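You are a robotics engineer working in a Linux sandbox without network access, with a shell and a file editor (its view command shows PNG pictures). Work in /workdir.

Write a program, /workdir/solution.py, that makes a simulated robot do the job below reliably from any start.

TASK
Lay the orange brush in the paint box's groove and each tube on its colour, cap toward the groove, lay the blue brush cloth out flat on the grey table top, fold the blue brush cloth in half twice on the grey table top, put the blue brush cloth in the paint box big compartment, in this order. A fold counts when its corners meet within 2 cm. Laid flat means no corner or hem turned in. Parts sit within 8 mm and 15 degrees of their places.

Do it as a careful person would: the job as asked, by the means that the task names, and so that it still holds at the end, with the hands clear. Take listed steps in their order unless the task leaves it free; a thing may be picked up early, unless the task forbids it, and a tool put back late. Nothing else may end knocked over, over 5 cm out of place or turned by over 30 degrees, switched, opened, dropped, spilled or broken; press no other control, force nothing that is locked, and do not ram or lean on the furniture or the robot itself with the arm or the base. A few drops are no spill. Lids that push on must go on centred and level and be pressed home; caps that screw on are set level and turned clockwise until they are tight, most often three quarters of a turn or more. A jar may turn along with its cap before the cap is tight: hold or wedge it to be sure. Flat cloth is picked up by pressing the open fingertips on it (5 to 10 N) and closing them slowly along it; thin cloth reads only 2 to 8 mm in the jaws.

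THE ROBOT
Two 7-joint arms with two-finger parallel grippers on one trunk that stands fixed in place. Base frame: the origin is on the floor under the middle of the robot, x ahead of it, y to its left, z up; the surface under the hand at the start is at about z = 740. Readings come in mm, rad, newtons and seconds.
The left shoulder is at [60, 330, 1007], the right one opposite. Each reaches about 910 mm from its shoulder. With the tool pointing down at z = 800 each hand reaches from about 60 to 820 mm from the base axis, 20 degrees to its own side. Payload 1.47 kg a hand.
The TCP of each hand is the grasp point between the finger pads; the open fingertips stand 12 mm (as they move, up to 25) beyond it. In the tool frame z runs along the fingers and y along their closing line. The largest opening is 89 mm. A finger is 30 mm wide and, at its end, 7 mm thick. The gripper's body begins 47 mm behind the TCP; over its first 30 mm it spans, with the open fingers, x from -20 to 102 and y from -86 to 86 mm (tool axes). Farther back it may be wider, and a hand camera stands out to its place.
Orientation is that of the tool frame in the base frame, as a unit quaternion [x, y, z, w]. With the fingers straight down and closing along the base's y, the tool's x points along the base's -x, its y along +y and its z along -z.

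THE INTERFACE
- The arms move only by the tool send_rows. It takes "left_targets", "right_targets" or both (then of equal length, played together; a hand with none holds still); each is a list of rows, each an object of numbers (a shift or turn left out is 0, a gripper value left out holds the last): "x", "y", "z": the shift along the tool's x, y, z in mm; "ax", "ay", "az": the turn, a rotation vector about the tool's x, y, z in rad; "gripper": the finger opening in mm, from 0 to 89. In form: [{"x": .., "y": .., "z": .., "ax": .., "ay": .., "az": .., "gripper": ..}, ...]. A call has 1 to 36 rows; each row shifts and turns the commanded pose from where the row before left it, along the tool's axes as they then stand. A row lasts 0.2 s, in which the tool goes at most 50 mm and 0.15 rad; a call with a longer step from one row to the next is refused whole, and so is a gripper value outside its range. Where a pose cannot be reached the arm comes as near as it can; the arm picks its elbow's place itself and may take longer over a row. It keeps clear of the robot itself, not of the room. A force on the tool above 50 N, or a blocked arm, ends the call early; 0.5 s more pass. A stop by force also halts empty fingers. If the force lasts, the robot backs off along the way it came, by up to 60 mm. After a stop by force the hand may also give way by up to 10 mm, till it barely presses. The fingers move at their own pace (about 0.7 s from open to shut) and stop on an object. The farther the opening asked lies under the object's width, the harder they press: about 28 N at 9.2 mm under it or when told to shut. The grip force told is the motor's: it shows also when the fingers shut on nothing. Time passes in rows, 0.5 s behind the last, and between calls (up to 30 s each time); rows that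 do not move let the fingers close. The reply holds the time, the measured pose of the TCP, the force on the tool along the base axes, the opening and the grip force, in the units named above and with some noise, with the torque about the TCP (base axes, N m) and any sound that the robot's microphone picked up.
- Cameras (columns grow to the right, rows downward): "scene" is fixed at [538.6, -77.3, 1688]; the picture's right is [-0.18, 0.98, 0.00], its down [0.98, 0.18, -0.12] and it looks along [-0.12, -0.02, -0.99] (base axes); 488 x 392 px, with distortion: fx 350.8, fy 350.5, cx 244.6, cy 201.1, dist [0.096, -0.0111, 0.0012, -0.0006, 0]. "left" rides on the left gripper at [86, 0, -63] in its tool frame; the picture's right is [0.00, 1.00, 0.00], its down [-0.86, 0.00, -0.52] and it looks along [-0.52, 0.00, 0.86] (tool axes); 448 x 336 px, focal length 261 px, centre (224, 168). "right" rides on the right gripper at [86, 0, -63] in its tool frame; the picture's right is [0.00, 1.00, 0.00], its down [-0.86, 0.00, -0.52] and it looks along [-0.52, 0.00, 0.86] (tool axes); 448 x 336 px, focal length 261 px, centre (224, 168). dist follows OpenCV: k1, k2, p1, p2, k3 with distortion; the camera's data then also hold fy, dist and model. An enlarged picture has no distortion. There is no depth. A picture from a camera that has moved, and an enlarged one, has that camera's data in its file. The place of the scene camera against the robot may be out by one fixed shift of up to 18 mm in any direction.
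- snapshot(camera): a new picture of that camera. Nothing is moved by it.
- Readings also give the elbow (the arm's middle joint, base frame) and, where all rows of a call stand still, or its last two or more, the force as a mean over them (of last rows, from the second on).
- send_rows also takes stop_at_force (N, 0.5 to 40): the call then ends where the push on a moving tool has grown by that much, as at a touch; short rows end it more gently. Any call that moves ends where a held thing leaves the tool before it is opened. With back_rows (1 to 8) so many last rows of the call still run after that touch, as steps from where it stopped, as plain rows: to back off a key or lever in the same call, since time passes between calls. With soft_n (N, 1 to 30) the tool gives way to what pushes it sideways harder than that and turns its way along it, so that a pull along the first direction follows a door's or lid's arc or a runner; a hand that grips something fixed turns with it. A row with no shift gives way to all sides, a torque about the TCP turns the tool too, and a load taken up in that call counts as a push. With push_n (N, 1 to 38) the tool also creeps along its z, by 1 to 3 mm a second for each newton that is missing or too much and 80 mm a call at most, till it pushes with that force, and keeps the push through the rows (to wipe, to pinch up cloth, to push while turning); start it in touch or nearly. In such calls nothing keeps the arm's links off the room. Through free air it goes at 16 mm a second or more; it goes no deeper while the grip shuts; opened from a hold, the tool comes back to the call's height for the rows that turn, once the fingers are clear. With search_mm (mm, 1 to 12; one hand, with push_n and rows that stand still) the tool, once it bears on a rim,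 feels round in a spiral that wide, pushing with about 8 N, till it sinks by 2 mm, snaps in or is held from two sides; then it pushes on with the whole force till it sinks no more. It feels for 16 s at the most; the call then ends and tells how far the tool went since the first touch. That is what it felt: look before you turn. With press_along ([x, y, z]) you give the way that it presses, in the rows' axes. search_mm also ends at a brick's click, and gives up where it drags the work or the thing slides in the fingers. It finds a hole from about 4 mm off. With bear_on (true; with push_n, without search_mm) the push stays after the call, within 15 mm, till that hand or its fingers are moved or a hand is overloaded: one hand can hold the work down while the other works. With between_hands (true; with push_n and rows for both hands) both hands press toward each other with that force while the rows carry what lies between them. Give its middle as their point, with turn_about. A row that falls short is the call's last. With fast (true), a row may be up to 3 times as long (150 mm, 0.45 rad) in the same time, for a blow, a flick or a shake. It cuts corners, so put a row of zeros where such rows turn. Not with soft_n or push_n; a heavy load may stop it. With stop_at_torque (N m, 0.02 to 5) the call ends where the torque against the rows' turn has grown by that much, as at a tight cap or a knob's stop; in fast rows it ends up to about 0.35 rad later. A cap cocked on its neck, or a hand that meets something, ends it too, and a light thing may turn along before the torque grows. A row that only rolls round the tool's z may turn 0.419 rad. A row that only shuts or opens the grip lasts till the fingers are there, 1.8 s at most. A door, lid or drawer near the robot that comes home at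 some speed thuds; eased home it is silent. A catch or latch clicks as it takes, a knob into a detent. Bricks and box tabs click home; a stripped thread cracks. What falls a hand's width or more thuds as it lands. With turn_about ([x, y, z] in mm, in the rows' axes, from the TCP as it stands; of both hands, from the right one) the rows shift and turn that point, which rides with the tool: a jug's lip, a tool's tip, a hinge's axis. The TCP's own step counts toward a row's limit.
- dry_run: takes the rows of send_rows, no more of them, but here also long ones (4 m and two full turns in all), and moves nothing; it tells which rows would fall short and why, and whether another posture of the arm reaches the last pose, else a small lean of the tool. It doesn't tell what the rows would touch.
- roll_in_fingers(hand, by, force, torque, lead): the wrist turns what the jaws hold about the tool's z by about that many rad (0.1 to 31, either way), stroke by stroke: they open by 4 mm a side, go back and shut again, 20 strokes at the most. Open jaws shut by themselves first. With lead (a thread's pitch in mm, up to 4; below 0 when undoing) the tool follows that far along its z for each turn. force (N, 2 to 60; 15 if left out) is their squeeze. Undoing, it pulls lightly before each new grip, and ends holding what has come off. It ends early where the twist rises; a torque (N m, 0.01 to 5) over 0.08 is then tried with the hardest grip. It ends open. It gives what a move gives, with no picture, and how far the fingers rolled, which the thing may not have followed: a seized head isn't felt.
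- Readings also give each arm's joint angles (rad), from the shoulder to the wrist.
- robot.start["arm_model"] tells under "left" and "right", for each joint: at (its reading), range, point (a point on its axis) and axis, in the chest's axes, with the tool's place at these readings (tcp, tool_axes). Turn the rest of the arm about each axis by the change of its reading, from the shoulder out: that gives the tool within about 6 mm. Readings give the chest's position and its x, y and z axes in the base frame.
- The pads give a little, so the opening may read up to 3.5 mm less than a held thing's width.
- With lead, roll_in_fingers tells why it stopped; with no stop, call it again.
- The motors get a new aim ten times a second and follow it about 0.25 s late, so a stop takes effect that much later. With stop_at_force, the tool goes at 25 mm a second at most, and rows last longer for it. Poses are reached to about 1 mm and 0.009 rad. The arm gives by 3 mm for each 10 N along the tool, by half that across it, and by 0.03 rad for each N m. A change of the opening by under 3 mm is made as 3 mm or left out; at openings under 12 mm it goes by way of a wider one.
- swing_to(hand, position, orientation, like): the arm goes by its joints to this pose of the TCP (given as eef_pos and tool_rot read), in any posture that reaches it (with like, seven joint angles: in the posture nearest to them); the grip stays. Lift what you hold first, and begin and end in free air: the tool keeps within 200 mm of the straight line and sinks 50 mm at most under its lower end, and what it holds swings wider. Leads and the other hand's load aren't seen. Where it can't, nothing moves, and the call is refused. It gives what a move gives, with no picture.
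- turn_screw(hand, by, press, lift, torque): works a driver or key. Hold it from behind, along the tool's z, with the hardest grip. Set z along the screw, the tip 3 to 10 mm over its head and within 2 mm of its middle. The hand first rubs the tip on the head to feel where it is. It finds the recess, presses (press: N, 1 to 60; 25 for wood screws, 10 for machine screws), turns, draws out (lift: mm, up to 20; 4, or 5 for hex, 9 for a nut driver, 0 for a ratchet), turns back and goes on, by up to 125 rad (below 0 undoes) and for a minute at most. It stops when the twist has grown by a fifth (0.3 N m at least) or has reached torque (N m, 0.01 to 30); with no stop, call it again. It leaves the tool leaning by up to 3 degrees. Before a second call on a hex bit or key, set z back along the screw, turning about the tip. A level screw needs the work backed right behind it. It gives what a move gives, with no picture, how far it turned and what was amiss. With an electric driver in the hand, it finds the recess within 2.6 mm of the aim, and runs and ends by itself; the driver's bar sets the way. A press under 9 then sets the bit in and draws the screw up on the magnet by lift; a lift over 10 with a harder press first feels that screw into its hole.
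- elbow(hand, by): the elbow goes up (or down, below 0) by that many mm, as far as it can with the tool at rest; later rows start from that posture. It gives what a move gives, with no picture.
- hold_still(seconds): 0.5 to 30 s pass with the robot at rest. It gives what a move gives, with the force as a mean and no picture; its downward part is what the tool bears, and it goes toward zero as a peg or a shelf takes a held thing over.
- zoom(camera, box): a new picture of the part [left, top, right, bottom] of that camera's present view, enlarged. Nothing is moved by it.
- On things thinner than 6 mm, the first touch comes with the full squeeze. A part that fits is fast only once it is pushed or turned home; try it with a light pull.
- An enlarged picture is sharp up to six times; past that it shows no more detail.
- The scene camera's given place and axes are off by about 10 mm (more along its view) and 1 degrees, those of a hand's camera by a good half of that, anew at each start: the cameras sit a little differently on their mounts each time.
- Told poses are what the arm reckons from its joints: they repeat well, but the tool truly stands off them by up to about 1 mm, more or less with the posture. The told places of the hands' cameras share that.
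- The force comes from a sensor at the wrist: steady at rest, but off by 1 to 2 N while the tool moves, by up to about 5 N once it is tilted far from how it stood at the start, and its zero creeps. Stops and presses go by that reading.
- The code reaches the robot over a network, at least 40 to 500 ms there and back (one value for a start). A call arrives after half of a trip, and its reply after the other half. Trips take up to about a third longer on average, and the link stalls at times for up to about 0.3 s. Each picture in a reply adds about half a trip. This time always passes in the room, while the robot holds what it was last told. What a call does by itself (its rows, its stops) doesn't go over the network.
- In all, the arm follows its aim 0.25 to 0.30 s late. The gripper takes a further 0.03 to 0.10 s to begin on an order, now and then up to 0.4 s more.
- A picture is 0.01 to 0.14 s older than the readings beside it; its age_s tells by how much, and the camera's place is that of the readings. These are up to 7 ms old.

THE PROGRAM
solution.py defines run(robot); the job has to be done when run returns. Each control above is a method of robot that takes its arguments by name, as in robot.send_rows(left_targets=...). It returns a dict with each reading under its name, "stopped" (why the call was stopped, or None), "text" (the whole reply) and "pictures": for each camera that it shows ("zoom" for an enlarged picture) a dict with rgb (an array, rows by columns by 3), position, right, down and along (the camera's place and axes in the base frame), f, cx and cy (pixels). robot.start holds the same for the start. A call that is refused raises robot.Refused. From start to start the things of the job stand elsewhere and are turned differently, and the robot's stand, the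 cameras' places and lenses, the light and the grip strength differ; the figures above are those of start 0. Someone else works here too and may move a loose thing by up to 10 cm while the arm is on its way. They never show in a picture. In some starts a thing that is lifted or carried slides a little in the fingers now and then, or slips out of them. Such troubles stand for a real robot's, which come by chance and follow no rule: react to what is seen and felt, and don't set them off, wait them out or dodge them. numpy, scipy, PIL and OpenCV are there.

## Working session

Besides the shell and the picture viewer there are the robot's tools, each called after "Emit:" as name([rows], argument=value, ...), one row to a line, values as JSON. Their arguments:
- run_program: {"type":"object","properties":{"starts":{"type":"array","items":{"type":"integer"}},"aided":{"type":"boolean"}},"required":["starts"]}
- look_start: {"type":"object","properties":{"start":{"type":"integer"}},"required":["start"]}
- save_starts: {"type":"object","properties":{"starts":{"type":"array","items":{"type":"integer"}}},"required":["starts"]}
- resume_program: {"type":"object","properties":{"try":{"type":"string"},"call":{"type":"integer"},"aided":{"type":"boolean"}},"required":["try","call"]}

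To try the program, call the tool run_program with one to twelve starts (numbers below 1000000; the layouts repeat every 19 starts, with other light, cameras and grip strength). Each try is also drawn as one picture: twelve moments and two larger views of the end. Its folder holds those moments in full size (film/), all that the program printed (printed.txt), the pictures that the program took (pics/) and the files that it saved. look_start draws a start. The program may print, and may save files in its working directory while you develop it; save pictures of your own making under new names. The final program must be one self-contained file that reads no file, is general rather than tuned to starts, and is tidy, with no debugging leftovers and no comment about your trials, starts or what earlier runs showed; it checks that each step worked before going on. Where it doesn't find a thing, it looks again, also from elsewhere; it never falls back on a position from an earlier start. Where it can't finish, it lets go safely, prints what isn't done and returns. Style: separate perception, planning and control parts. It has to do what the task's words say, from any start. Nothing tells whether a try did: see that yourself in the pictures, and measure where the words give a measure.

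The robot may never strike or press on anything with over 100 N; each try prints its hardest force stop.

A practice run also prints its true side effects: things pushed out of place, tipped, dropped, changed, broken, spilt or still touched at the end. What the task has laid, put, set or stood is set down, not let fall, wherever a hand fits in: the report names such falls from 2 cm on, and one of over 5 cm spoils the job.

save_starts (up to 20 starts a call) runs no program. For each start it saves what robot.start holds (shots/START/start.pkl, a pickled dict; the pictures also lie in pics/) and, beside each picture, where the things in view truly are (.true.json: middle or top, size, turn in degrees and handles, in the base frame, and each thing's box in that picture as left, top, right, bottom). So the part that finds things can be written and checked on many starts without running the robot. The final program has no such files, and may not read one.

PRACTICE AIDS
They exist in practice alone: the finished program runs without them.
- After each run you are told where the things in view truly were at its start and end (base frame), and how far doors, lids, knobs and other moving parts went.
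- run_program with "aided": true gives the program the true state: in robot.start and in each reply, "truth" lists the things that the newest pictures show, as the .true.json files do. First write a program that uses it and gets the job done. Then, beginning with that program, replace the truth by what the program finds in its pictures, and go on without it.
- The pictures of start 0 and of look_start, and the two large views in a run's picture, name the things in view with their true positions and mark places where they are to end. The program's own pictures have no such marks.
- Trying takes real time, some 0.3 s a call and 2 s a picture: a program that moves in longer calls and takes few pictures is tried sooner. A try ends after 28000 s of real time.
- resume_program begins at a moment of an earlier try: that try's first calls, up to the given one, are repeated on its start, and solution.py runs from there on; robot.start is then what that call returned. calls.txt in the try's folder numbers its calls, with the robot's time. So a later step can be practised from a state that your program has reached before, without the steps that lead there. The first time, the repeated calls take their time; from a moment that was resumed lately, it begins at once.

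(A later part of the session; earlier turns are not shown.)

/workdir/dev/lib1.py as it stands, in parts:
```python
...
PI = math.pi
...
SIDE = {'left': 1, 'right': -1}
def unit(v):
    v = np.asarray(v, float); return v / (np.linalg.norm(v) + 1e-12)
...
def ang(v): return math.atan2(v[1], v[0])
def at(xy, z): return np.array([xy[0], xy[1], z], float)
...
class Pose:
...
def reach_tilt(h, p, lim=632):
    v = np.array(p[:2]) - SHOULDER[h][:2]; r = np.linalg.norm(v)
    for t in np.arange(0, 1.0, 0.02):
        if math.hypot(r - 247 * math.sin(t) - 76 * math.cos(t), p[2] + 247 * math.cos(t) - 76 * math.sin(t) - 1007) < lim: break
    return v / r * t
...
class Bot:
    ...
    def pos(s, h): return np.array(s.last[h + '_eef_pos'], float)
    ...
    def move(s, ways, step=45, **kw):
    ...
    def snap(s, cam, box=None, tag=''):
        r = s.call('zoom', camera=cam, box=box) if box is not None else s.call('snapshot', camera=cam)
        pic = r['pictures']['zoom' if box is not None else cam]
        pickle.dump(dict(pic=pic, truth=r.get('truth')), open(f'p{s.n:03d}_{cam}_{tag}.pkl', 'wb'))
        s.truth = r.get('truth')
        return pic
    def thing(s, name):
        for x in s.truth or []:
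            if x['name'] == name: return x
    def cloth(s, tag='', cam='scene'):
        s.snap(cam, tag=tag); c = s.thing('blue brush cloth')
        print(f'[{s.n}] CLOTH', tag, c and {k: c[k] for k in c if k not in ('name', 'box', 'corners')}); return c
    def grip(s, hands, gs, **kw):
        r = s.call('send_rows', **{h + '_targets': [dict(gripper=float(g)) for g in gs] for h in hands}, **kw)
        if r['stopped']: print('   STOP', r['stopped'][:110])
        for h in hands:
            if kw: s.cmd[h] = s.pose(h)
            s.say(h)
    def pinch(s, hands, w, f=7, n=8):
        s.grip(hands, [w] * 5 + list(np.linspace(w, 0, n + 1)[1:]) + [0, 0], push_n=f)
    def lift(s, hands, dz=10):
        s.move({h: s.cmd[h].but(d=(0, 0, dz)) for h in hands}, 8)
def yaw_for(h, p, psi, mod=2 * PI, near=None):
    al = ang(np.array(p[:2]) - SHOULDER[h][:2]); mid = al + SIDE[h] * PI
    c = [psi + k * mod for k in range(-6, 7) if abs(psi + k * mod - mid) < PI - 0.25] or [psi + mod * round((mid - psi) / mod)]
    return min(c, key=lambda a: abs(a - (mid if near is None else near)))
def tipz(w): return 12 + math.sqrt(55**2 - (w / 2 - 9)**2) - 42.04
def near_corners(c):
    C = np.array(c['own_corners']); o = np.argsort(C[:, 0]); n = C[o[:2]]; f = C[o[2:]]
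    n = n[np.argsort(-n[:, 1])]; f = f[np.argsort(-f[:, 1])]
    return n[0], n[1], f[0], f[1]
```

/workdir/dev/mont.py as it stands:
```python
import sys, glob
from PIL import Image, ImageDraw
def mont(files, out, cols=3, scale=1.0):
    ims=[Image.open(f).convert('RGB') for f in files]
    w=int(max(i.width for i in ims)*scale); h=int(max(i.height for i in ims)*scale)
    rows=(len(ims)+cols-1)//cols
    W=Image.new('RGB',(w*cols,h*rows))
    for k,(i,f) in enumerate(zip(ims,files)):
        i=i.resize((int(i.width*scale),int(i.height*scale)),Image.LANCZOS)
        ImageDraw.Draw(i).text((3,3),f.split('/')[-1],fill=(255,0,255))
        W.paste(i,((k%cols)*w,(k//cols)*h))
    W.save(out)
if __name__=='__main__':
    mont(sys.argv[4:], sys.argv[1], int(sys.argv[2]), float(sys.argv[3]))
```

Emit:
run_program(starts=[0,13,8,18], aided=true)

```text
start 0: the program ran to its end; ended at 21 s after 9 calls; force stops 0; side effects: none; picture: runs/005_start0/film.png
truly, at the start (base frame, mm): white small tube middle [548.0, 146.0, 754.0], turned -90.0 degrees; yellow small tube middle [444.0, 14.0, 754.0], turned 90.0 degrees; red small tube middle [548.0, 15.0, 754.0], turned 90.0 degrees; green small tube middle [444.0, 146.0, 754.0], turned -90.0 degrees; blue small tube middle [496.0, 14.0, 754.0], turned 90.0 degrees; black small tube middle [496.0, 146.0, 754.0], turned -90.0 degrees; blue brush cloth middle [714.0, 22.0, 747.0], its own corners [[559.0, 201.0, 751.0], [513.0, -79.0, 741.0], [867.0, -151.0, 741.0], [907.0, 149.0, 741.0]], 100% lying open; grey table top top [573.0, -370.0, 740.0], turned 90.0 degrees; paint box big compartment top [512.0, 80.0, 746.0], turned -90.0 degrees; canvas key middle [441.0, 319.0, 759.0], turned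 -180.0 degrees; canvas key middle [389.0, 319.0, 759.0], turned -180.0 degrees; paint box middle [438.0, 80.0, 753.0], turned -90.0 degrees; canvas key middle [493.0, 319.0, 759.0], turned -180.0 degrees; canvas key middle [337.0, 319.0, 759.0], turned -180.0 degrees; key rest middle [415.0, 355.0, 748.0], turned -90.0 degrees; canvas key middle [441.0, 399.0, 759.0], turned -180.0 degrees
truly, at the end (base frame, mm): white small tube middle [548.0, 146.0, 754.0], turned -90.0 degrees; yellow small tube middle [444.0, 14.0, 754.0], turned 90.0 degrees; red small tube middle [548.0, 15.0, 754.0], turned 90.0 degrees; green small tube middle [444.0, 146.0, 754.0], turned -90.0 degrees; blue small tube middle [496.0, 14.0, 754.0], turned 90.0 degrees; black small tube middle [496.0, 146.0, 754.0], turned -90.0 degrees; blue brush cloth middle [726.0, 21.0, 745.0], its own corners [[572.0, 194.0, 747.0], [541.0, -82.0, 741.0], [875.0, -151.0, 741.0], [915.0, 150.0, 741.0]], 96% lying open; grey table top top [573.0, -370.0, 740.0], turned 90.0 degrees; paint box big compartment top [512.0, 80.0, 746.0], turned -90.0 degrees; canvas key middle [389.0, 399.0, 759.0], turned -180.0 degrees; canvas key middle [337.0, 399.0, 759.0], turned -180.0 degrees; canvas key middle [389.0, 319.0, 759.0], turned -180.0 degrees; canvas key middle [441.0, 399.0, 759.0], turned -180.0 degrees; canvas key middle [337.0, 319.0, 759.0], turned -180.0 degrees; canvas key middle [441.0, 319.0, 759.0], turned -180.0 degrees; key rest middle [415.0, 355.0, 748.0], turned -90.0 degrees
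[1] t=3.5 r [700.3, 22.3, 860.3] psi=-90 tilt=7 F=[-0.2, -0.1, 0.5] o=50.0 q=[0.8, 1.1, -0.8, 0.8, 0.7, 1.3, -1.3] dt=6
[1] t=3.5 l [379.9, 380.5, 999.3] psi=90 tilt=0 F=[-0.3, 0.2, -0.2] o=88.8 q=[0.2, -0.6, -0.3, 2.4, -0.2, 1.2, -1.6] dt=6
[2] t=5.2 r [700.6, 21.7, 766.3] psi=-90 tilt=3 F=[0.1, 0.1, 0.4] o=50.0 q=[0.7, 1.3, -0.7, 0.7, 0.7, 1.2, -1.3] dt=5
[4] t=9.8 r [700.2, 23.4, 766.1] psi=-90 tilt=4 F=[-2.3, -0.5, 7.3] o=0.0 q=[0.7, 1.3, -0.7, 0.7, 0.7, 1.2, -1.3] dt=18
[5] t=11.2 r [700.4, 21.6, 781.2] psi=-90 tilt=3 F=[0.0, 0.4, 0.2] o=0.0 q=[0.7, 1.3, -0.7, 0.7, 0.7, 1.3, -1.3] dt=6
[6] t=14.0 r [836.7, -38.5, 780.9] psi=-90 tilt=34 F=[-0.4, 0.1, 0.5] o=0.0 q=[0.6, 1.3, -0.6, 0.8, 0.9, 0.6, -1.6] dt=4
[7] t=15.8 r [837.2, -38.5, 780.8] psi=-90 tilt=34 F=[-0.3, 0.3, 0.3] o=50.4 q=[0.6, 1.3, -0.6, 0.8, 0.9, 0.6, -1.6] dt=3
[8] t=20.2 r [449.9, -378.8, 999.4] psi=-90 tilt=0 F=[-0.2, 0.2, 0.2] o=50.4 q=[1.0, -0.5, -1.0, 2.2, -0.4, 1.3, -1.3] dt=6
[9] CLOTH after {'centre': [726.0, 21.0, 745.0], 'top_z': 771.0, 'own_corners': [[572.0, 194.0, 747.0], [541.0, -82.0, 741.0], [875.0, -151.0, 741.0], [915.0, 150.0, 741.0]], 'lies_open': 0.96}

start 13: the program ran to its end; ended at 16 s after 7 calls; force stops 0; side effects: none; picture: runs/005_start13/film.png
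truly, at the start (base frame, mm): white small tube middle [548.0, 246.0, 754.0], turned -90.0 degrees; yellow small tube middle [444.0, 114.0, 754.0], turned 90.0 degrees; red small tube middle [548.0, 114.0, 754.0], turned 90.0 degrees; green small tube middle [444.0, 246.0, 754.0], turned -90.0 degrees; blue small tube middle [496.0, 114.0, 754.0], turned 90.0 degrees; black small tube middle [496.0, 246.0, 754.0], turned -90.0 degrees; blue brush cloth middle [715.0, 198.0, 747.0], its own corners [[534.0, 343.0, 739.0], [535.0, 58.0, 749.0], [889.0, 47.0, 741.0], [892.0, 349.0, 741.0]], 100% lying open; grey table top top [573.0, -270.0, 740.0], turned 90.0 degrees; paint box big compartment top [512.0, 180.0, 746.0], turned -90.0 degrees; paint box middle [438.0, 180.0, 753.0], turned -90.0 degrees; canvas key middle [389.0, 419.0, 759.0], turned -180.0 degrees; canvas key middle [337.0, 419.0, 759.0], turned -180.0 degrees; canvas key middle [441.0, 419.0, 759.0], turned -180.0 degrees; canvas key middle [493.0, 419.0, 759.0], turned -180.0 degrees; key rest middle [415.0, 455.0, 748.0], turned -90.0 degrees; canvas key middle [389.0, 499.0, 759.0], turned 180.0 degrees
truly, at the end (base frame, mm): white small tube middle [548.0, 246.0, 754.0], turned -90.0 degrees; yellow small tube middle [444.0, 114.0, 754.0], turned 90.0 degrees; red small tube middle [548.0, 114.0, 754.0], turned 90.0 degrees; green small tube middle [444.0, 246.0, 754.0], turned -90.0 degrees; blue small tube middle [496.0, 114.0, 754.0], turned 90.0 degrees; black small tube middle [496.0, 246.0, 754.0], turned -90.0 degrees; orange brush middle [589.0, 180.0, 752.0], turned -90.0 degrees; blue brush cloth middle [811.0, 149.0, 736.0], its own corners [[692.0, 337.0, 741.0], [617.0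, 48.0, 760.0], [943.0, -23.0, 710.0], [927.0, 275.0, 669.0]], 84% lying open; grey table top top [573.0, -270.0, 740.0], turned 90.0 degrees; paint box big compartment top [512.0, 180.0, 746.0], turned -90.0 degrees; canvas key middle [441.0, 419.0, 759.0], turned -180.0 degrees; canvas key middle [493.0, 419.0, 759.0], turned -180.0 degrees; canvas key middle [389.0, 419.0, 759.0], turned -180.0 degrees; key rest middle [415.0, 455.0, 748.0], turned -90.0 degrees; canvas key middle [441.0, 499.0, 759.0], turned 180.0 degrees; canvas key middle [337.0, 419.0, 759.0], turned -180.0 degrees
[1] t=5.6 l [700.6, 197.8, 861.9] psi=180 tilt=0 F=[-0.2, -0.1, 0.6] o=80.0 q=[0.4, 0.8, -0.3, 1.3, 0.3, 1.1, 0.1] dt=7
[1] t=5.6 r [379.4, -380.6, 1000.5] psi=-90 tilt=0 F=[0.0, -0.1, -0.3] o=88.8 q=[0.4, -0.6, -0.5, 2.4, -0.3, 1.3, -1.5] dt=7
[2] t=7.2 l [700.0, 198.1, 760.1] psi=180 tilt=0 F=[-0.4, -0.3, 0.3] o=80.0 q=[0.4, 0.9, -0.3, 1.3, 0.3, 0.9, 0.0] dt=4
[4] t=9.1 l [701.0, 197.7, 757.0] psi=180 tilt=0 F=[-2.0, 0.3, 5.3] o=80.4 q=[0.4, 0.9, -0.3, 1.3, 0.3, 0.9, 0.0] dt=6
[5] t=11.9 l [813.0, 138.5, 762.6] psi=180 tilt=18 F=[-0.3, 0.0, 2.5] o=80.0 q=[0.4, 1.2, -0.3, 0.9, 0.3, 0.8, 0.1] dt=13
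[6] t=15.8 l [451.8, 382.3, 999.0] psi=180 tilt=0 F=[-0.1, -0.1, 0.1] o=80.0 q=[0.4, -0.3, -0.5, 2.2, -0.2, 1.2, -0.0] dt=11
[7] CLOTH after {'centre': [811.0, 149.0, 736.0], 'top_z': 762.0, 'own_corners': [[692.0, 337.0, 741.0], [617.0, 48.0, 760.0], [943.0, -23.0, 710.0], [927.0, 275.0, 669.0]], 'lies_open': 0.84}

start 8: the program ran to its end; ended at 26 s after 9 calls; force stops 0; side effects: none; picture: runs/005_start8/film.png
truly, at the start (base frame, mm): white small tube middle [548.0, 296.0, 754.0], turned -90.0 degrees; yellow small tube middle [444.0, 164.0, 754.0], turned 90.0 degrees; red small tube middle [548.0, 165.0, 754.0], turned 90.0 degrees; green small tube middle [444.0, 296.0, 754.0], turned -90.0 degrees; blue small tube middle [496.0, 164.0, 754.0], turned 90.0 degrees; black small tube middle [496.0, 296.0, 754.0], turned -90.0 degrees; orange brush middle [589.0, 231.0, 752.0], turned -90.0 degrees; blue brush cloth middle [721.0, 164.0, 746.0], its own corners [[532.0, 304.0, 771.0], [544.0, 17.0, 741.0], [907.0, 26.0, 741.0], [884.0, 328.0, 741.0]], 100% lying open; grey table top top [573.0, -220.0, 740.0], turned 90.0 degrees; paint box big compartment top [512.0, 230.0, 746.0], turned -90.0 degrees; canvas key middle [493.0, 469.0, 759.0], turned -180.0 degrees; canvas key middle [441.0, 469.0, 759.0], turned -180.0 degrees; canvas key middle [389.0, 469.0, 759.0], turned -180.0 degrees; canvas key middle [493.0, 549.0, 759.0], turned -180.0 degrees; key rest middle [415.0, 505.0, 748.0], turned -90.0 degrees; canvas key middle [441.0, 549.0, 759.0], turned -180.0 degrees
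truly, at the end (base frame, mm): white small tube middle [548.0, 296.0, 754.0], turned -90.0 degrees; yellow small tube middle [444.0, 164.0, 754.0], turned 90.0 degrees; red small tube middle [548.0, 165.0, 754.0], turned 90.0 degrees; green small tube middle [444.0, 296.0, 754.0], turned -90.0 degrees; blue small tube middle [496.0, 164.0, 754.0], turned 90.0 degrees; black small tube middle [496.0, 296.0, 754.0], turned -90.0 degrees; orange brush middle [589.0, 231.0, 752.0], turned -90.0 degrees; blue brush cloth middle [722.0, 163.0, 746.0], its own corners [[536.0, 303.0, 769.0], [546.0, 20.0, 741.0], [907.0, 26.0, 741.0], [882.0, 328.0, 741.0]], 99% lying open; grey table top top [573.0, -220.0, 740.0], turned 90.0 degrees; paint box big compartment top [512.0, 230.0, 746.0], turned -90.0 degrees; canvas key middle [441.0, 469.0, 759.0], turned -180.0 degrees; canvas key middle [493.0, 469.0, 759.0], turned -180.0 degrees; canvas key middle [389.0, 469.0, 759.0], turned -180.0 degrees; canvas key middle [337.0, 469.0, 759.0], turned -180.0 degrees; key rest middle [415.0, 505.0, 748.0], turned -90.0 degrees; paint box middle [438.0, 230.0, 753.0], turned -90.0 degrees
[1] t=5.8 l [700.7, 164.0, 860.7] psi=180 tilt=0 F=[0.2, 0.4, -0.1] o=29.7 q=[-2.5, -0.8, 2.6, 1.2, 0.4, 1.2, 0.0] dt=9
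[1] t=5.8 r [379.4, -380.3, 999.4] psi=-90 tilt=0 F=[0.4, 0.4, 0.2] o=88.9 q=[0.1, -0.5, -0.2, 2.4, -0.1, 1.2, -1.6] dt=9
[2] t=7.2 l [700.5, 163.6, 769.8] psi=180 tilt=0 F=[-0.3, -0.2, 0.2] o=29.7 q=[-2.5, -1.0, 2.6, 1.3, 0.6, 1.0, -0.0] dt=4
[4] t=17.2 l [702.5, 162.6, 765.6] psi=180 tilt=0 F=[-0.1, -0.4, 7.1] o=0.0 q=[-2.5, -1.0, 2.6, 1.3, 0.6, 1.0, -0.0] dt=43
[5] t=18.4 l [699.9, 164.2, 779.8] psi=180 tilt=0 F=[0.3, 0.0, -0.3] o=0.0 q=[-2.5, -1.0, 2.5, 1.3, 0.6, 1.1, -0.0] dt=6
[6] t=20.8 l [818.3, 103.8, 780.2] psi=180 tilt=21 F=[0.4, 0.1, -0.2] o=0.0 q=[-2.6, -1.3, 2.6, 0.8, 0.7, 0.8, 0.0] dt=3
[7] t=22.5 l [818.1, 103.1, 779.6] psi=180 tilt=22 F=[0.2, -0.1, -0.2] o=29.9 q=[-2.6, -1.3, 2.6, 0.8, 0.7, 0.8, 0.0] dt=2
[8] t=25.9 l [451.2, 380.4, 1001.0] psi=180 tilt=0 F=[-0.2, 0.3, 0.3] o=29.9 q=[-2.3, 0.4, 2.3, 2.2, -0.3, 1.2, 0.2] dt=5
[9] CLOTH after {'centre': [722.0, 163.0, 746.0], 'top_z': 775.0, 'own_corners': [[536.0, 303.0, 769.0], [546.0, 20.0, 741.0], [907.0, 26.0, 741.0], [882.0, 328.0, 741.0]], 'lies_open': 0.99}

start 18: the program ran to its end; ended at 20 s after 9 calls; force stops 0; side effects: none; picture: runs/005_start18/film.png
truly, at the start (base frame, mm): white small tube middle [548.0, 196.0, 754.0], turned -90.0 degrees; yellow small tube middle [444.0, 64.0, 754.0], turned 90.0 degrees; red small tube middle [548.0, 65.0, 754.0], turned 90.0 degrees; green small tube middle [444.0, 196.0, 754.0], turned -90.0 degrees; blue small tube middle [496.0, 64.0, 754.0], turned 90.0 degrees; black small tube middle [496.0, 196.0, 754.0], turned -90.0 degrees; blue brush cloth middle [724.0, 151.0, 747.0], its own corners [[533.0, 292.0, 759.0], [552.0, 1.0, 768.0], [908.0, 12.0, 741.0], [888.0, 314.0, 741.0]], 100% lying open; grey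 table top top [573.0, -320.0, 740.0], turned 90.0 degrees; paint box big compartment top [512.0, 130.0, 746.0], turned -90.0 degrees; paint box middle [438.0, 130.0, 753.0], turned -90.0 degrees; canvas key middle [441.0, 369.0, 759.0], turned -180.0 degrees; canvas key middle [389.0, 369.0, 759.0], turned -180.0 degrees; canvas key middle [493.0, 369.0, 759.0], turned -180.0 degrees; canvas key middle [337.0, 369.0, 759.0], turned -180.0 degrees; key rest middle [415.0, 405.0, 748.0], turned -90.0 degrees; canvas key middle [441.0, 449.0, 759.0], turned -180.0 degrees
truly, at the end (base frame, mm): white small tube middle [548.0, 196.0, 754.0], turned -90.0 degrees; yellow small tube middle [444.0, 64.0, 754.0], turned 90.0 degrees; red small tube middle [548.0, 65.0, 754.0], turned 90.0 degrees; green small tube middle [444.0, 196.0, 754.0], turned -90.0 degrees; blue small tube middle [496.0, 64.0, 754.0], turned 90.0 degrees; black small tube middle [496.0, 196.0, 754.0], turned -90.0 degrees; blue brush cloth middle [724.0, 151.0, 746.0], its own corners [[538.0, 291.0, 759.0], [560.0, 2.0, 766.0], [905.0, 13.0, 741.0], [886.0, 311.0, 741.0]], 97% lying open; grey table top top [573.0, -320.0, 740.0], turned 90.0 degrees; paint box big compartment top [512.0, 130.0, 746.0], turned -90.0 degrees; canvas key middle [441.0, 369.0, 759.0], turned -180.0 degrees; canvas key middle [493.0, 369.0, 759.0], turned -180.0 degrees; canvas key middle [389.0, 369.0, 759.0], turned -180.0 degrees; canvas key middle [441.0, 449.0, 759.0], turned -180.0 degrees; canvas key middle [493.0, 449.0, 759.0], turned -180.0 degrees; key rest middle [415.0, 405.0, 748.0], turned -90.0 degrees; canvas key middle [337.0, 369.0, 759.0], turned -180.0 degrees
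[1] t=3.4 l [700.5, 151.0, 859.5] psi=90 tilt=0 F=[0.0, 0.2, -0.5] o=29.7 q=[0.5, 0.8, -0.3, 1.2, 0.3, 1.2, -1.4] dt=5
[1] t=3.4 r [379.6, -380.3, 999.9] psi=-90 tilt=0 F=[-0.1, 0.1, 0.2] o=88.9 q=[0.7, -0.7, -0.7, 2.4, -0.4, 1.3, -1.3] dt=5
[2] t=4.8 l [700.8, 150.7, 768.9] psi=90 tilt=0 F=[0.1, 0.0, 0.1] o=29.7 q=[0.5, 0.9, -0.3, 1.3, 0.3, 1.0, -1.5] dt=3
[4] t=10.3 l [701.9, 149.9, 766.3] psi=90 tilt=0 F=[-1.2, 0.0, 6.7] o=0.0 q=[0.5, 0.9, -0.3, 1.3, 0.3, 1.0, -1.5] dt=24
   STOP stopped in row 3 (left hand): the held thing left the tool; the commanded pose is now the measured one
[5] t=11.4 l [700.2, 150.8, 784.1] psi=90 tilt=0 F=[-0.3, 0.3, 0.2] o=0.0 q=[0.5, 0.9, -0.3, 1.3, 0.3, 1.0, -1.5] dt=5
[6] t=13.9 l [816.8, 90.6, 784.3] psi=90 tilt=23 F=[0.1, -0.2, 0.6] o=0.0 q=[0.4, 1.2, -0.3, 0.9, 0.3, 0.7, -1.4] dt=5
[7] t=15.6 l [816.5, 90.6, 783.9] psi=90 tilt=23 F=[0.0, 0.0, 0.2] o=29.9 q=[0.4, 1.2, -0.3, 0.9, 0.3, 0.7, -1.4] dt=2
[8] t=19.6 l [450.7, 379.6, 1000.9] psi=90 tilt=0 F=[0.0, -0.2, -0.1] o=29.9 q=[0.5, -0.3, -0.5, 2.2, -0.2, 1.2, -1.5] dt=5
[9] CLOTH after {'centre': [724.0, 151.0, 746.0], 'top_z': 770.0, 'own_corners': [[538.0, 291.0, 759.0], [560.0, 2.0, 766.0], [905.0, 13.0, 741.0], [886.0, 311.0, 741.0]], 'lies_open': 0.97}
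```

```bash
cd /workdir; ls runs/005_start0/film runs/005_start0/pics; python3 dev/mont.py v/a.png 4 0.8 runs/005_start{0,13,8,18}/pics/*_scene.png
```

```text
runs/005_start0/film:
00_0s.png
01_0s.png
02_5s.png
03_5s.png
04_11s.png
05_11s.png
06_20s.png
07_20s.png
08_21s.png
09_21s.png
10_21s.png
11_21s.png

runs/005_start0/pics:
000_left.json
000_left.png
000_right.json
000_right.png
000_scene.json
000_scene.png
004_right.json
004_right.png
012_scene.json
012_scene.png
```

View /workdir/v/a.png

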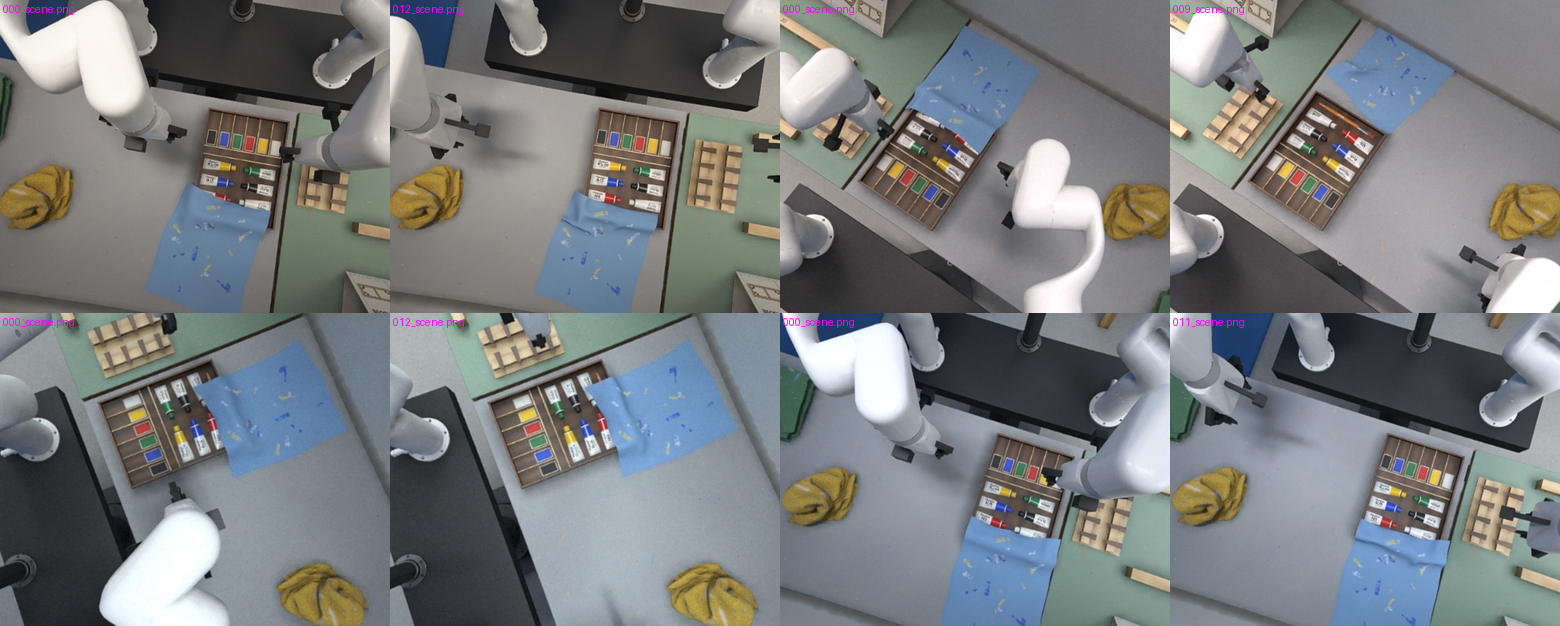

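View /workdir/runs/005_start18/film.png

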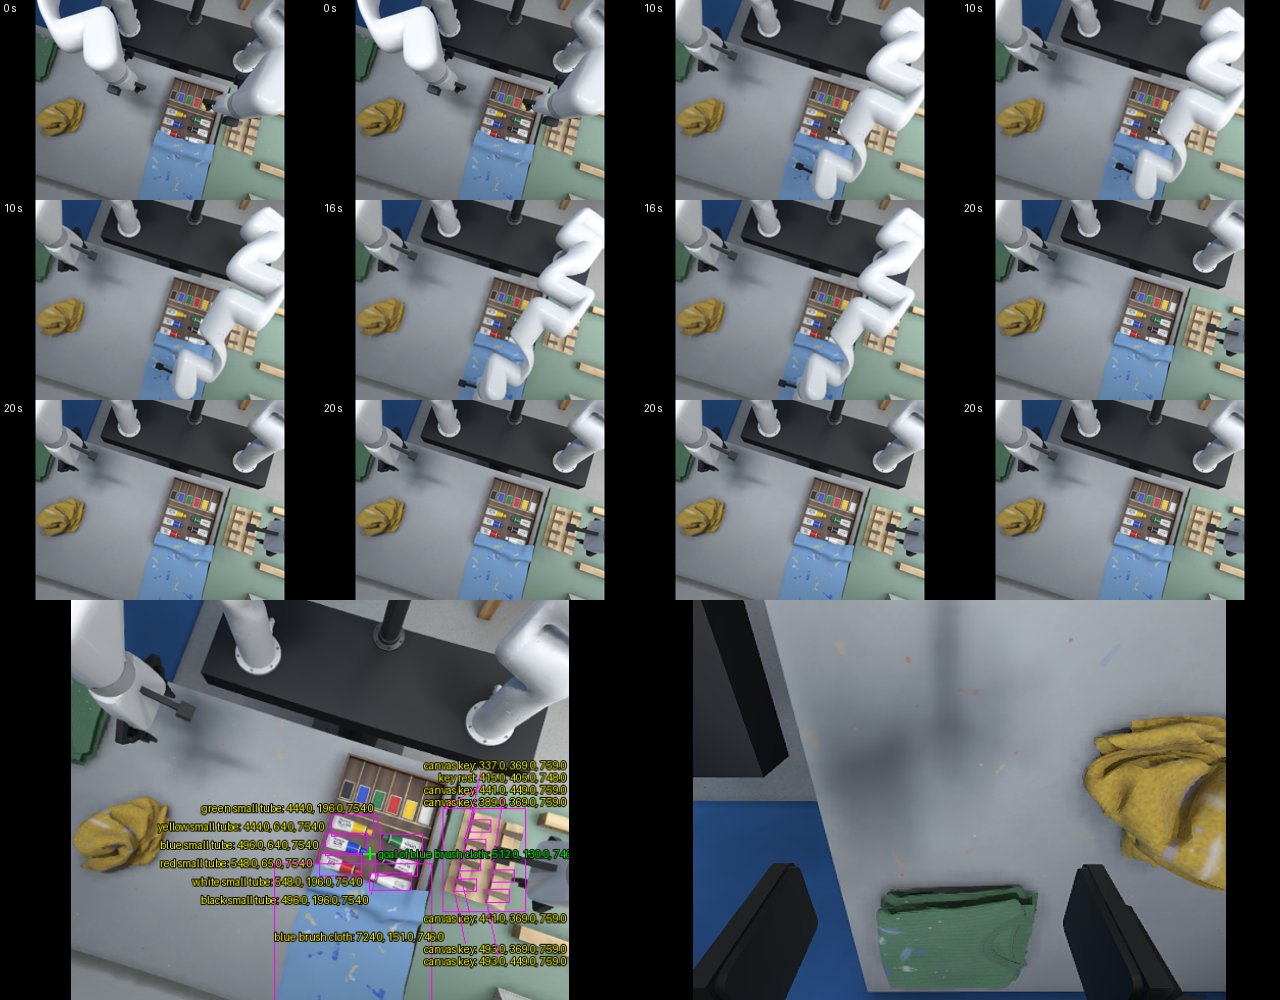

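```bash
cd /workdir && cat >> dev/lib1.py <<'EOF'
_log = open('log.txt', 'w')
def print(*a):
    _log.write(' '.join(map(str, a)) + '\n'); _log.flush()
BOTH = ['left', 'right']
def rp(h, xy, z, psi, g=None, lim=636): return Pose(at(xy, z), psi, reach_tilt(h, at(xy, z), lim), g)
def slide_off(b):
    c = b.thing('blue brush cloth'); NL, NR, FL, FR = near_corners(c)
    S = {}
    for h, N, F, O in (('left', NL, FL, NR), ('right', NR, FR, NL)):
        S[h] = (N + (F - N) * (685 - N[0]) / (F[0] - N[0]) + unit(O - N) * 45)[:2]
    dy = np.clip(c['centre'][1] - 60, -100, 90) - c['centre'][1]
    D = {'left': np.array([670 - NL[0], dy]), 'right': np.array([665 - NR[0], dy])}
    psi = {'left': 1.5 * PI - 0.5, 'right': -1.5 * PI + 0.9}
    psi = {'left': PI, 'right': -PI+0.4}
    b.move({h: [Pose([450, SIDE[h] * 250 + 50, 980], psi[h], g=0), rp(h, S[h], 850, psi[h])] for h in BOTH})
    b.move({h: rp(h, S[h], 769, psi[h]) for h in BOTH}, 25)
    b.grip(BOTH, [0] * 4, push_n=5)
    E = {h: rp(h, S[h] + D[h], 0, psi[h]) for h in BOTH}
    for h in BOTH:
        E[h] = rp(h, S[h] + D[h], 765, psi[h]); t = np.linalg.norm(E[h].tilt)
        E[h].p[2] = 740 + 24.3 * math.cos(t) + 15 * math.sin(t) - 1
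    b.move(E, 12, push_n=5)
    b.move({h: [rp(h, E[h].p[:2] - [10, 0], 860, psi[h]), Pose([420, SIDE[h] * 400 + 50, 1000], psi[h])] for h in BOTH})
    return b.cloth('slid')
def corner_pinch(b, corners, mode, w, cu, cv, f=7, n=8, snap=True):
    P = {}
    for h, (N, u, v) in corners.items():
        u, v = unit(u[:2]), unit(v[:2]); cl = {'u': u, 'v': v, 'd': unit(u + v)}[mode]
        xy = N[:2] + u * cu + v * cv
        psi = yaw_for(h, xy, ang(cl) - PI / 2, PI, near=SIDE[h] * 1.3 * PI)
        P[h] = rp(h, xy, 744 + tipz(w), psi, w, 644)
    b.move({h: rp(h, P[h].p[:2], 850, P[h].psi, w) for h in P}); b.move(P, 25)
    if snap: [b.snap(h, [112, 130, 336, 298]) for h in P]
    b.pinch(list(P), w, f, n)
    if snap: [b.snap(h, [112, 130, 336, 298]) for h in P]
    b.lift(list(P), 30)
    if snap: [b.snap(h, [112, 130, 336, 298]) for h in P]
    return all(b.last[h + '_opening'] > 0.5 for h in P)
EOF
cat > dev/e4.py <<'EOF'
def run(robot):
    b = Bot(robot)
    var = {422: ('v', 50, 18, 25), 376: ('v', 60, 18, 10), 501: ('u', 50, 30, 18), 419: ('d', 50, 25, 25), 384: ('v', 40, 18, 30), 462: ('u', 60, 10, 18)}[int(b.pos('left')[0])]
    print(var)
    c = slide_off(b); NL, NR, FL, FR = near_corners(c)
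    u = unit(NR - NL); v = np.array([-u[1], u[0], 0])
    ok = corner_pinch(b, {'left': (NL, u, v), 'right': (NR, -u, v)}, *var)
    b.cloth('pinched')
EOF
cat dev/lib1.py dev/e4.py > solution.py
```

```text
(no output)
```

Emit:
run_program(starts=[0,13,8,18,3,15], aided=true)

```text
start 0: the program ran to its end; ended at 40 s after 17 calls; force stops 0; side effects: brush cloth is still touched; picture: runs/006_start0/film.png
truly, at the start (base frame, mm): white small tube middle [548.0, 146.0, 754.0], turned -90.0 degrees; yellow small tube middle [444.0, 14.0, 754.0], turned 90.0 degrees; red small tube middle [548.0, 15.0, 754.0], turned 90.0 degrees; green small tube middle [444.0, 146.0, 754.0], turned -90.0 degrees; blue small tube middle [496.0, 14.0, 754.0], turned 90.0 degrees; black small tube middle [496.0, 146.0, 754.0], turned -90.0 degrees; blue brush cloth middle [714.0, 22.0, 747.0], its own corners [[559.0, 201.0, 751.0], [513.0, -79.0, 741.0], [867.0, -151.0, 741.0], [907.0, 149.0, 741.0]], 100% lying open; grey table top top [573.0, -370.0, 740.0], turned 90.0 degrees; paint box big compartment top [512.0, 80.0, 746.0], turned -90.0 degrees; canvas key middle [441.0, 319.0, 759.0], turned -180.0 degrees; canvas key middle [389.0, 319.0, 759.0], turned -180.0 degrees; paint box middle [438.0, 80.0, 753.0], turned -90.0 degrees; canvas key middle [493.0, 319.0, 759.0], turned -180.0 degrees; canvas key middle [337.0, 319.0, 759.0], turned -180.0 degrees; key rest middle [415.0, 355.0, 748.0], turned -90.0 degrees; canvas key middle [441.0, 399.0, 759.0], turned -180.0 degrees
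truly, at the end (base frame, mm): white small tube middle [548.0, 146.0, 754.0], turned -90.0 degrees; yellow small tube middle [444.0, 14.0, 754.0], turned 90.0 degrees; red small tube middle [548.0, 15.0, 754.0], turned 90.0 degrees; green small tube middle [444.0, 146.0, 754.0], turned -90.0 degrees; blue small tube middle [496.0, 14.0, 754.0], turned 90.0 degrees; black small tube middle [496.0, 146.0, 754.0], turned -90.0 degrees; orange brush middle [589.0, 81.0, 752.0], turned -90.0 degrees; blue brush cloth middle [828.0, -28.0, 736.0], its own corners [[679.0, 122.0, 765.0], [700.0, -180.0, 765.0], [937.0, -167.0, 655.0], [942.0, 134.0, 676.0]], 75% lying open; grey table top top [573.0, -370.0, 740.0], turned 90.0 degrees; paint box big compartment top [512.0, 80.0, 746.0], turned -90.0 degrees; paint box middle [438.0, 80.0, 753.0], turned -90.0 degrees; canvas key middle [493.0, 319.0, 759.0], turned -180.0 degrees; canvas key middle [441.0, 319.0, 759.0], turned -180.0 degrees; canvas key middle [493.0, 399.0, 759.0], turned -180.0 degrees; canvas key middle [389.0, 319.0, 759.0], turned -180.0 degrees; key rest middle [415.0, 355.0, 748.0], turned -90.0 degrees

start 13: the program ran to its end; ended at 31 s after 17 calls; force stops 0; side effects: brush cloth is still touched; picture: runs/006_start13/film.png
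truly, at the start (base frame, mm): white small tube middle [548.0, 246.0, 754.0], turned -90.0 degrees; yellow small tube middle [444.0, 114.0, 754.0], turned 90.0 degrees; red small tube middle [548.0, 114.0, 754.0], turned 90.0 degrees; green small tube middle [444.0, 246.0, 754.0], turned -90.0 degrees; blue small tube middle [496.0, 114.0, 754.0], turned 90.0 degrees; black small tube middle [496.0, 246.0, 754.0], turned -90.0 degrees; blue brush cloth middle [715.0, 198.0, 747.0], its own corners [[534.0, 343.0, 739.0], [535.0, 58.0, 749.0], [889.0, 47.0, 741.0], [892.0, 349.0, 741.0]], 100% lying open; grey table top top [573.0, -270.0, 740.0], turned 90.0 degrees; paint box big compartment top [512.0, 180.0, 746.0], turned -90.0 degrees; paint box middle [438.0, 180.0, 753.0], turned -90.0 degrees; canvas key middle [389.0, 419.0, 759.0], turned -180.0 degrees; canvas key middle [337.0, 419.0, 759.0], turned -180.0 degrees; canvas key middle [441.0, 419.0, 759.0], turned -180.0 degrees; canvas key middle [493.0, 419.0, 759.0], turned -180.0 degrees; key rest middle [415.0, 455.0, 748.0], turned -90.0 degrees; canvas key middle [389.0, 499.0, 759.0], turned 180.0 degrees
truly, at the end (base frame, mm): white small tube middle [548.0, 246.0, 754.0], turned -90.0 degrees; yellow small tube middle [444.0, 114.0, 754.0], turned 90.0 degrees; red small tube middle [548.0, 114.0, 754.0], turned 90.0 degrees; green small tube middle [444.0, 246.0, 754.0], turned -90.0 degrees; blue small tube middle [496.0, 114.0, 754.0], turned 90.0 degrees; black small tube middle [496.0, 246.0, 754.0], turned -90.0 degrees; orange brush middle [589.0, 180.0, 752.0], turned -90.0 degrees; blue brush cloth middle [817.0, 94.0, 738.0], its own corners [[684.0, 258.0, 766.0], [669.0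, -42.0, 764.0], [938.0, -64.0, 686.0], [930.0, 237.0, 669.0]], 80% lying open; paint box big compartment top [512.0, 180.0, 746.0], turned -90.0 degrees; paint box middle [438.0, 180.0, 753.0], turned -90.0 degrees; canvas key middle [493.0, 419.0, 759.0], turned -180.0 degrees; canvas key middle [441.0, 419.0, 759.0], turned -180.0 degrees; canvas key middle [493.0, 499.0, 759.0], turned 180.0 degrees; key rest middle [415.0, 455.0, 748.0], turned -90.0 degrees; canvas key middle [389.0, 419.0, 759.0], turned -180.0 degrees; canvas key middle [441.0, 499.0, 759.0], turned 180.0 degrees

start 8: the program ran to its end; ended at 38 s after 17 calls; force stops 0; side effects: brush cloth is still touched; picture: runs/006_start8/film.png
truly, at the start (base frame, mm): white small tube middle [548.0, 296.0, 754.0], turned -90.0 degrees; yellow small tube middle [444.0, 164.0, 754.0], turned 90.0 degrees; red small tube middle [548.0, 165.0, 754.0], turned 90.0 degrees; green small tube middle [444.0, 296.0, 754.0], turned -90.0 degrees; blue small tube middle [496.0, 164.0, 754.0], turned 90.0 degrees; black small tube middle [496.0, 296.0, 754.0], turned -90.0 degrees; orange brush middle [589.0, 231.0, 752.0], turned -90.0 degrees; blue brush cloth middle [721.0, 164.0, 746.0], its own corners [[532.0, 304.0, 771.0], [544.0, 17.0, 741.0], [907.0, 26.0, 741.0], [884.0, 328.0, 741.0]], 100% lying open; grey table top top [573.0, -220.0, 740.0], turned 90.0 degrees; paint box big compartment top [512.0, 230.0, 746.0], turned -90.0 degrees; canvas key middle [493.0, 469.0, 759.0], turned -180.0 degrees; canvas key middle [441.0, 469.0, 759.0], turned -180.0 degrees; canvas key middle [389.0, 469.0, 759.0], turned -180.0 degrees; canvas key middle [493.0, 549.0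, 759.0], turned -180.0 degrees; key rest middle [415.0, 505.0, 748.0], turned -90.0 degrees; canvas key middle [441.0, 549.0, 759.0], turned -180.0 degrees
truly, at the end (base frame, mm): white small tube middle [548.0, 296.0, 754.0], turned -90.0 degrees; yellow small tube middle [444.0, 164.0, 754.0], turned 90.0 degrees; red small tube middle [548.0, 165.0, 754.0], turned 90.0 degrees; green small tube middle [444.0, 296.0, 754.0], turned -90.0 degrees; blue small tube middle [496.0, 164.0, 754.0], turned 90.0 degrees; black small tube middle [496.0, 296.0, 754.0], turned -90.0 degrees; orange brush middle [589.0, 231.0, 752.0], turned -90.0 degrees; blue brush cloth middle [834.0, 91.0, 733.0], its own corners [[659.0, 220.0, 764.0], [694.0, -38.0, 744.0], [929.0, -54.0, 650.0], [937.0, 248.0, 663.0]], 76% lying open; paint box big compartment top [512.0, 230.0, 746.0], turned -90.0 degrees; paint box middle [438.0, 230.0, 753.0], turned -90.0 degrees; canvas key middle [493.0, 469.0, 759.0], turned -180.0 degrees; canvas key middle [441.0, 469.0, 759.0], turned -180.0 degrees; yellow t-shirt middle [644.0, -380.0, 775.0], its own corners (two of the hem, then the upper outer ends) [[564.0, -375.0, 742.0], [639.0, -357.0, 741.0], [661.0, -478.0, 741.0], [583.0, -307.0, 743.0]], the middle of its top edge [736.0, -432.0, 742.0], 17% lying open; canvas key middle [493.0, 549.0, 759.0], turned -180.0 degrees; canvas key middle [389.0, 469.0, 759.0], turned -180.0 degrees; key rest middle [415.0, 505.0, 748.0], turned -90.0 degrees

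start 18: the program ran to its end; ended at 31 s after 17 calls; force stops 0; side effects: brush cloth is still touched; picture: runs/006_start18/film.png
truly, at the start (base frame, mm): white small tube middle [548.0, 196.0, 754.0], turned -90.0 degrees; yellow small tube middle [444.0, 64.0, 754.0], turned 90.0 degrees; red small tube middle [548.0, 65.0, 754.0], turned 90.0 degrees; green small tube middle [444.0, 196.0, 754.0], turned -90.0 degrees; blue small tube middle [496.0, 64.0, 754.0], turned 90.0 degrees; black small tube middle [496.0, 196.0, 754.0], turned -90.0 degrees; blue brush cloth middle [724.0, 151.0, 747.0], its own corners [[533.0, 292.0, 759.0], [552.0, 1.0, 768.0], [908.0, 12.0, 741.0], [888.0, 314.0, 741.0]], 100% lying open; grey table top top [573.0, -320.0, 740.0], turned 90.0 degrees; paint box big compartment top [512.0, 130.0, 746.0], turned -90.0 degrees; paint box middle [438.0, 130.0, 753.0], turned -90.0 degrees; canvas key middle [441.0, 369.0, 759.0], turned -180.0 degrees; canvas key middle [389.0, 369.0, 759.0], turned -180.0 degrees; canvas key middle [493.0, 369.0, 759.0], turned -180.0 degrees; canvas key middle [337.0, 369.0, 759.0], turned -180.0 degrees; key rest middle [415.0, 405.0, 748.0], turned -90.0 degrees; canvas key middle [441.0, 449.0, 759.0], turned -180.0 degrees
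truly, at the end (base frame, mm): white small tube middle [548.0, 196.0, 754.0], turned -90.0 degrees; yellow small tube middle [444.0, 64.0, 754.0], turned 90.0 degrees; red small tube middle [548.0, 65.0, 754.0], turned 90.0 degrees; green small tube middle [444.0, 196.0, 754.0], turned -90.0 degrees; blue small tube middle [496.0, 64.0, 754.0], turned 90.0 degrees; black small tube middle [496.0, 196.0, 754.0], turned -90.0 degrees; orange brush middle [589.0, 131.0, 752.0], turned -90.0 degrees; blue brush cloth middle [832.0, 90.0, 734.0], its own corners [[690.0, 243.0, 771.0], [683.0, -31.0, 755.0], [938.0, -67.0, 664.0], [933.0, 235.0, 651.0]], 79% lying open; grey table top top [573.0, -320.0, 740.0], turned 90.0 degrees; paint box big compartment top [512.0, 130.0, 746.0], turned -90.0 degrees; canvas key middle [493.0, 369.0, 759.0], turned -180.0 degrees; paint box middle [438.0, 130.0, 753.0], turned -90.0 degrees; canvas key middle [441.0, 369.0, 759.0], turned -180.0 degrees; canvas key middle [493.0, 449.0, 759.0], turned -180.0 degrees; key rest middle [415.0, 405.0, 748.0], turned -90.0 degrees; canvas key middle [389.0, 369.0, 759.0], turned -180.0 degrees

start 3: the program ran to its end; ended at 40 s after 17 calls; force stops 0; side effects: none; picture: runs/006_start3/film.png
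truly, at the start (base frame, mm): white small tube middle [548.0, 296.0, 754.0], turned -90.0 degrees; yellow small tube middle [444.0, 164.0, 754.0], turned 90.0 degrees; red small tube middle [548.0, 164.0, 754.0], turned 90.0 degrees; green small tube middle [444.0, 296.0, 754.0], turned -90.0 degrees; blue small tube middle [496.0, 164.0, 754.0], turned 90.0 degrees; black small tube middle [496.0, 296.0, 754.0], turned -90.0 degrees; orange brush middle [589.0, 230.0, 752.0], turned -90.0 degrees; blue brush cloth middle [763.0, 214.0, 745.0], its own corners [[576.0, 348.0, 747.0], [597.0, 60.0, 741.0], [928.0, 82.0, 741.0], [923.0, 381.0, 741.0]], 99% lying open; grey table top top [573.0, -220.0, 740.0], turned 90.0 degrees; paint box big compartment top [512.0, 230.0, 746.0], turned -90.0 degrees; paint box middle [438.0, 230.0, 753.0], turned -90.0 degrees; canvas key middle [389.0, 469.0, 759.0], turned -180.0 degrees; canvas key middle [337.0, 469.0, 759.0], turned -180.0 degrees; canvas key middle [441.0, 469.0, 759.0], turned -180.0 degrees; canvas key middle [493.0, 469.0, 759.0], turned -180.0 degrees; key rest middle [415.0, 505.0, 748.0], turned -90.0 degrees
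truly, at the end (base frame, mm): white small tube middle [548.0, 296.0, 754.0], turned -90.0 degrees; yellow small tube middle [444.0, 164.0, 754.0], turned 90.0 degrees; red small tube middle [548.0, 164.0, 754.0], turned 90.0 degrees; green small tube middle [444.0, 296.0, 754.0], turned -90.0 degrees; blue small tube middle [496.0, 164.0, 754.0], turned 90.0 degrees; black small tube middle [496.0, 296.0, 754.0], turned -90.0 degrees; orange brush middle [589.0, 230.0, 752.0], turned -90.0 degrees; blue brush cloth middle [828.0, 72.0, 730.0], its own corners [[664.0, 235.0, 741.0], [659.0, -61.0, 741.0], [932.0, -80.0, 670.0], [929.0, 213.0, 651.0]], 79% lying open; grey table top top [573.0, -220.0, 740.0], turned 90.0 degrees; paint box big compartment top [512.0, 230.0, 746.0], turned -90.0 degrees; paint box middle [438.0, 230.0, 753.0], turned -90.0 degrees; canvas key middle [493.0, 469.0, 759.0], turned -180.0 degrees; yellow t-shirt middle [644.0, -380.0, 775.0], its own corners (two of the hem, then the upper outer ends) [[563.0, -376.0, 742.0], [639.0, -357.0, 741.0], [660.0, -478.0, 741.0], [583.0, -307.0, 743.0]], the middle of its top edge [735.0, -433.0, 742.0], 17% lying open; canvas key middle [441.0, 469.0, 759.0], turned -180.0 degrees; canvas key middle [493.0, 549.0, 759.0], turned 180.0 degrees; canvas key middle [389.0, 469.0, 759.0], turned -180.0 degrees

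start 15: the program ran to its end; ended at 30 s after 17 calls; force stops 0; side effects: brush cloth is still touched; picture: runs/006_start15/film.png
truly, at the start (base frame, mm): white small tube middle [548.0, 246.0, 754.0], turned -90.0 degrees; yellow small tube middle [444.0, 114.0, 754.0], turned 90.0 degrees; red small tube middle [548.0, 114.0, 754.0], turned 90.0 degrees; green small tube middle [444.0, 246.0, 754.0], turned -90.0 degrees; blue small tube middle [496.0, 114.0, 754.0], turned 90.0 degrees; black small tube middle [496.0, 246.0, 754.0], turned -90.0 degrees; orange brush middle [589.0, 180.0, 752.0], turned -90.0 degrees; blue brush cloth middle [751.0, 107.0, 744.0], its own corners [[572.0, 260.0, 750.0], [567.0, -32.0, 741.0], [931.0, -40.0, 741.0], [923.0, 263.0, 741.0]], 100% lying open; grey table top top [572.0, -270.0, 740.0], turned 90.0 degrees; paint box big compartment top [512.0, 180.0, 746.0], turned -90.0 degrees; paint box middle [438.0, 180.0, 753.0], turned -90.0 degrees; canvas key middle [441.0, 419.0, 759.0], turned -180.0 degrees; canvas key middle [493.0, 419.0, 759.0], turned -180.0 degrees; canvas key middle [389.0, 419.0, 759.0], turned -180.0 degrees; key rest middle [415.0, 455.0, 748.0], turned -90.0 degrees; canvas key middle [441.0, 499.0, 759.0], turned 180.0 degrees
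truly, at the end (base frame, mm): white small tube middle [548.0, 246.0, 754.0], turned -90.0 degrees; yellow small tube middle [444.0, 114.0, 754.0], turned 90.0 degrees; red small tube middle [548.0, 114.0, 754.0], turned 90.0 degrees; green small tube middle [444.0, 246.0, 754.0], turned -90.0 degrees; blue small tube middle [496.0, 114.0, 754.0], turned 90.0 degrees; black small tube middle [496.0, 246.0, 754.0], turned -90.0 degrees; orange brush middle [589.0, 180.0, 752.0], turned -90.0 degrees; blue brush cloth middle [829.0, 33.0, 731.0], its own corners [[650.0, 156.0, 741.0], [680.0, -92.0, 753.0], [939.0, -104.0, 654.0], [939.0, 198.0, 671.0]], 77% lying open; grey table top top [572.0, -270.0, 740.0], turned 90.0 degrees; paint box big compartment top [512.0, 180.0, 746.0], turned -90.0 degrees; paint box middle [438.0, 180.0, 753.0], turned -90.0 degrees; canvas key middle [493.0, 419.0, 759.0], turned -180.0 degrees; canvas key middle [441.0, 419.0, 759.0], turned -180.0 degrees; yellow t-shirt middle [644.0, -430.0, 775.0], its own corners (two of the hem, then the upper outer ends) [[563.0, -426.0, 742.0], [639.0, -407.0, 741.0], [660.0, -528.0, 741.0], [583.0, -357.0, 743.0]], the middle of its top edge [735.0, -483.0, 742.0], 17% lying open; canvas key middle [493.0, 499.0, 759.0], turned 180.0 degrees; canvas key middle [389.0, 419.0, 759.0], turned -180.0 degrees
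```

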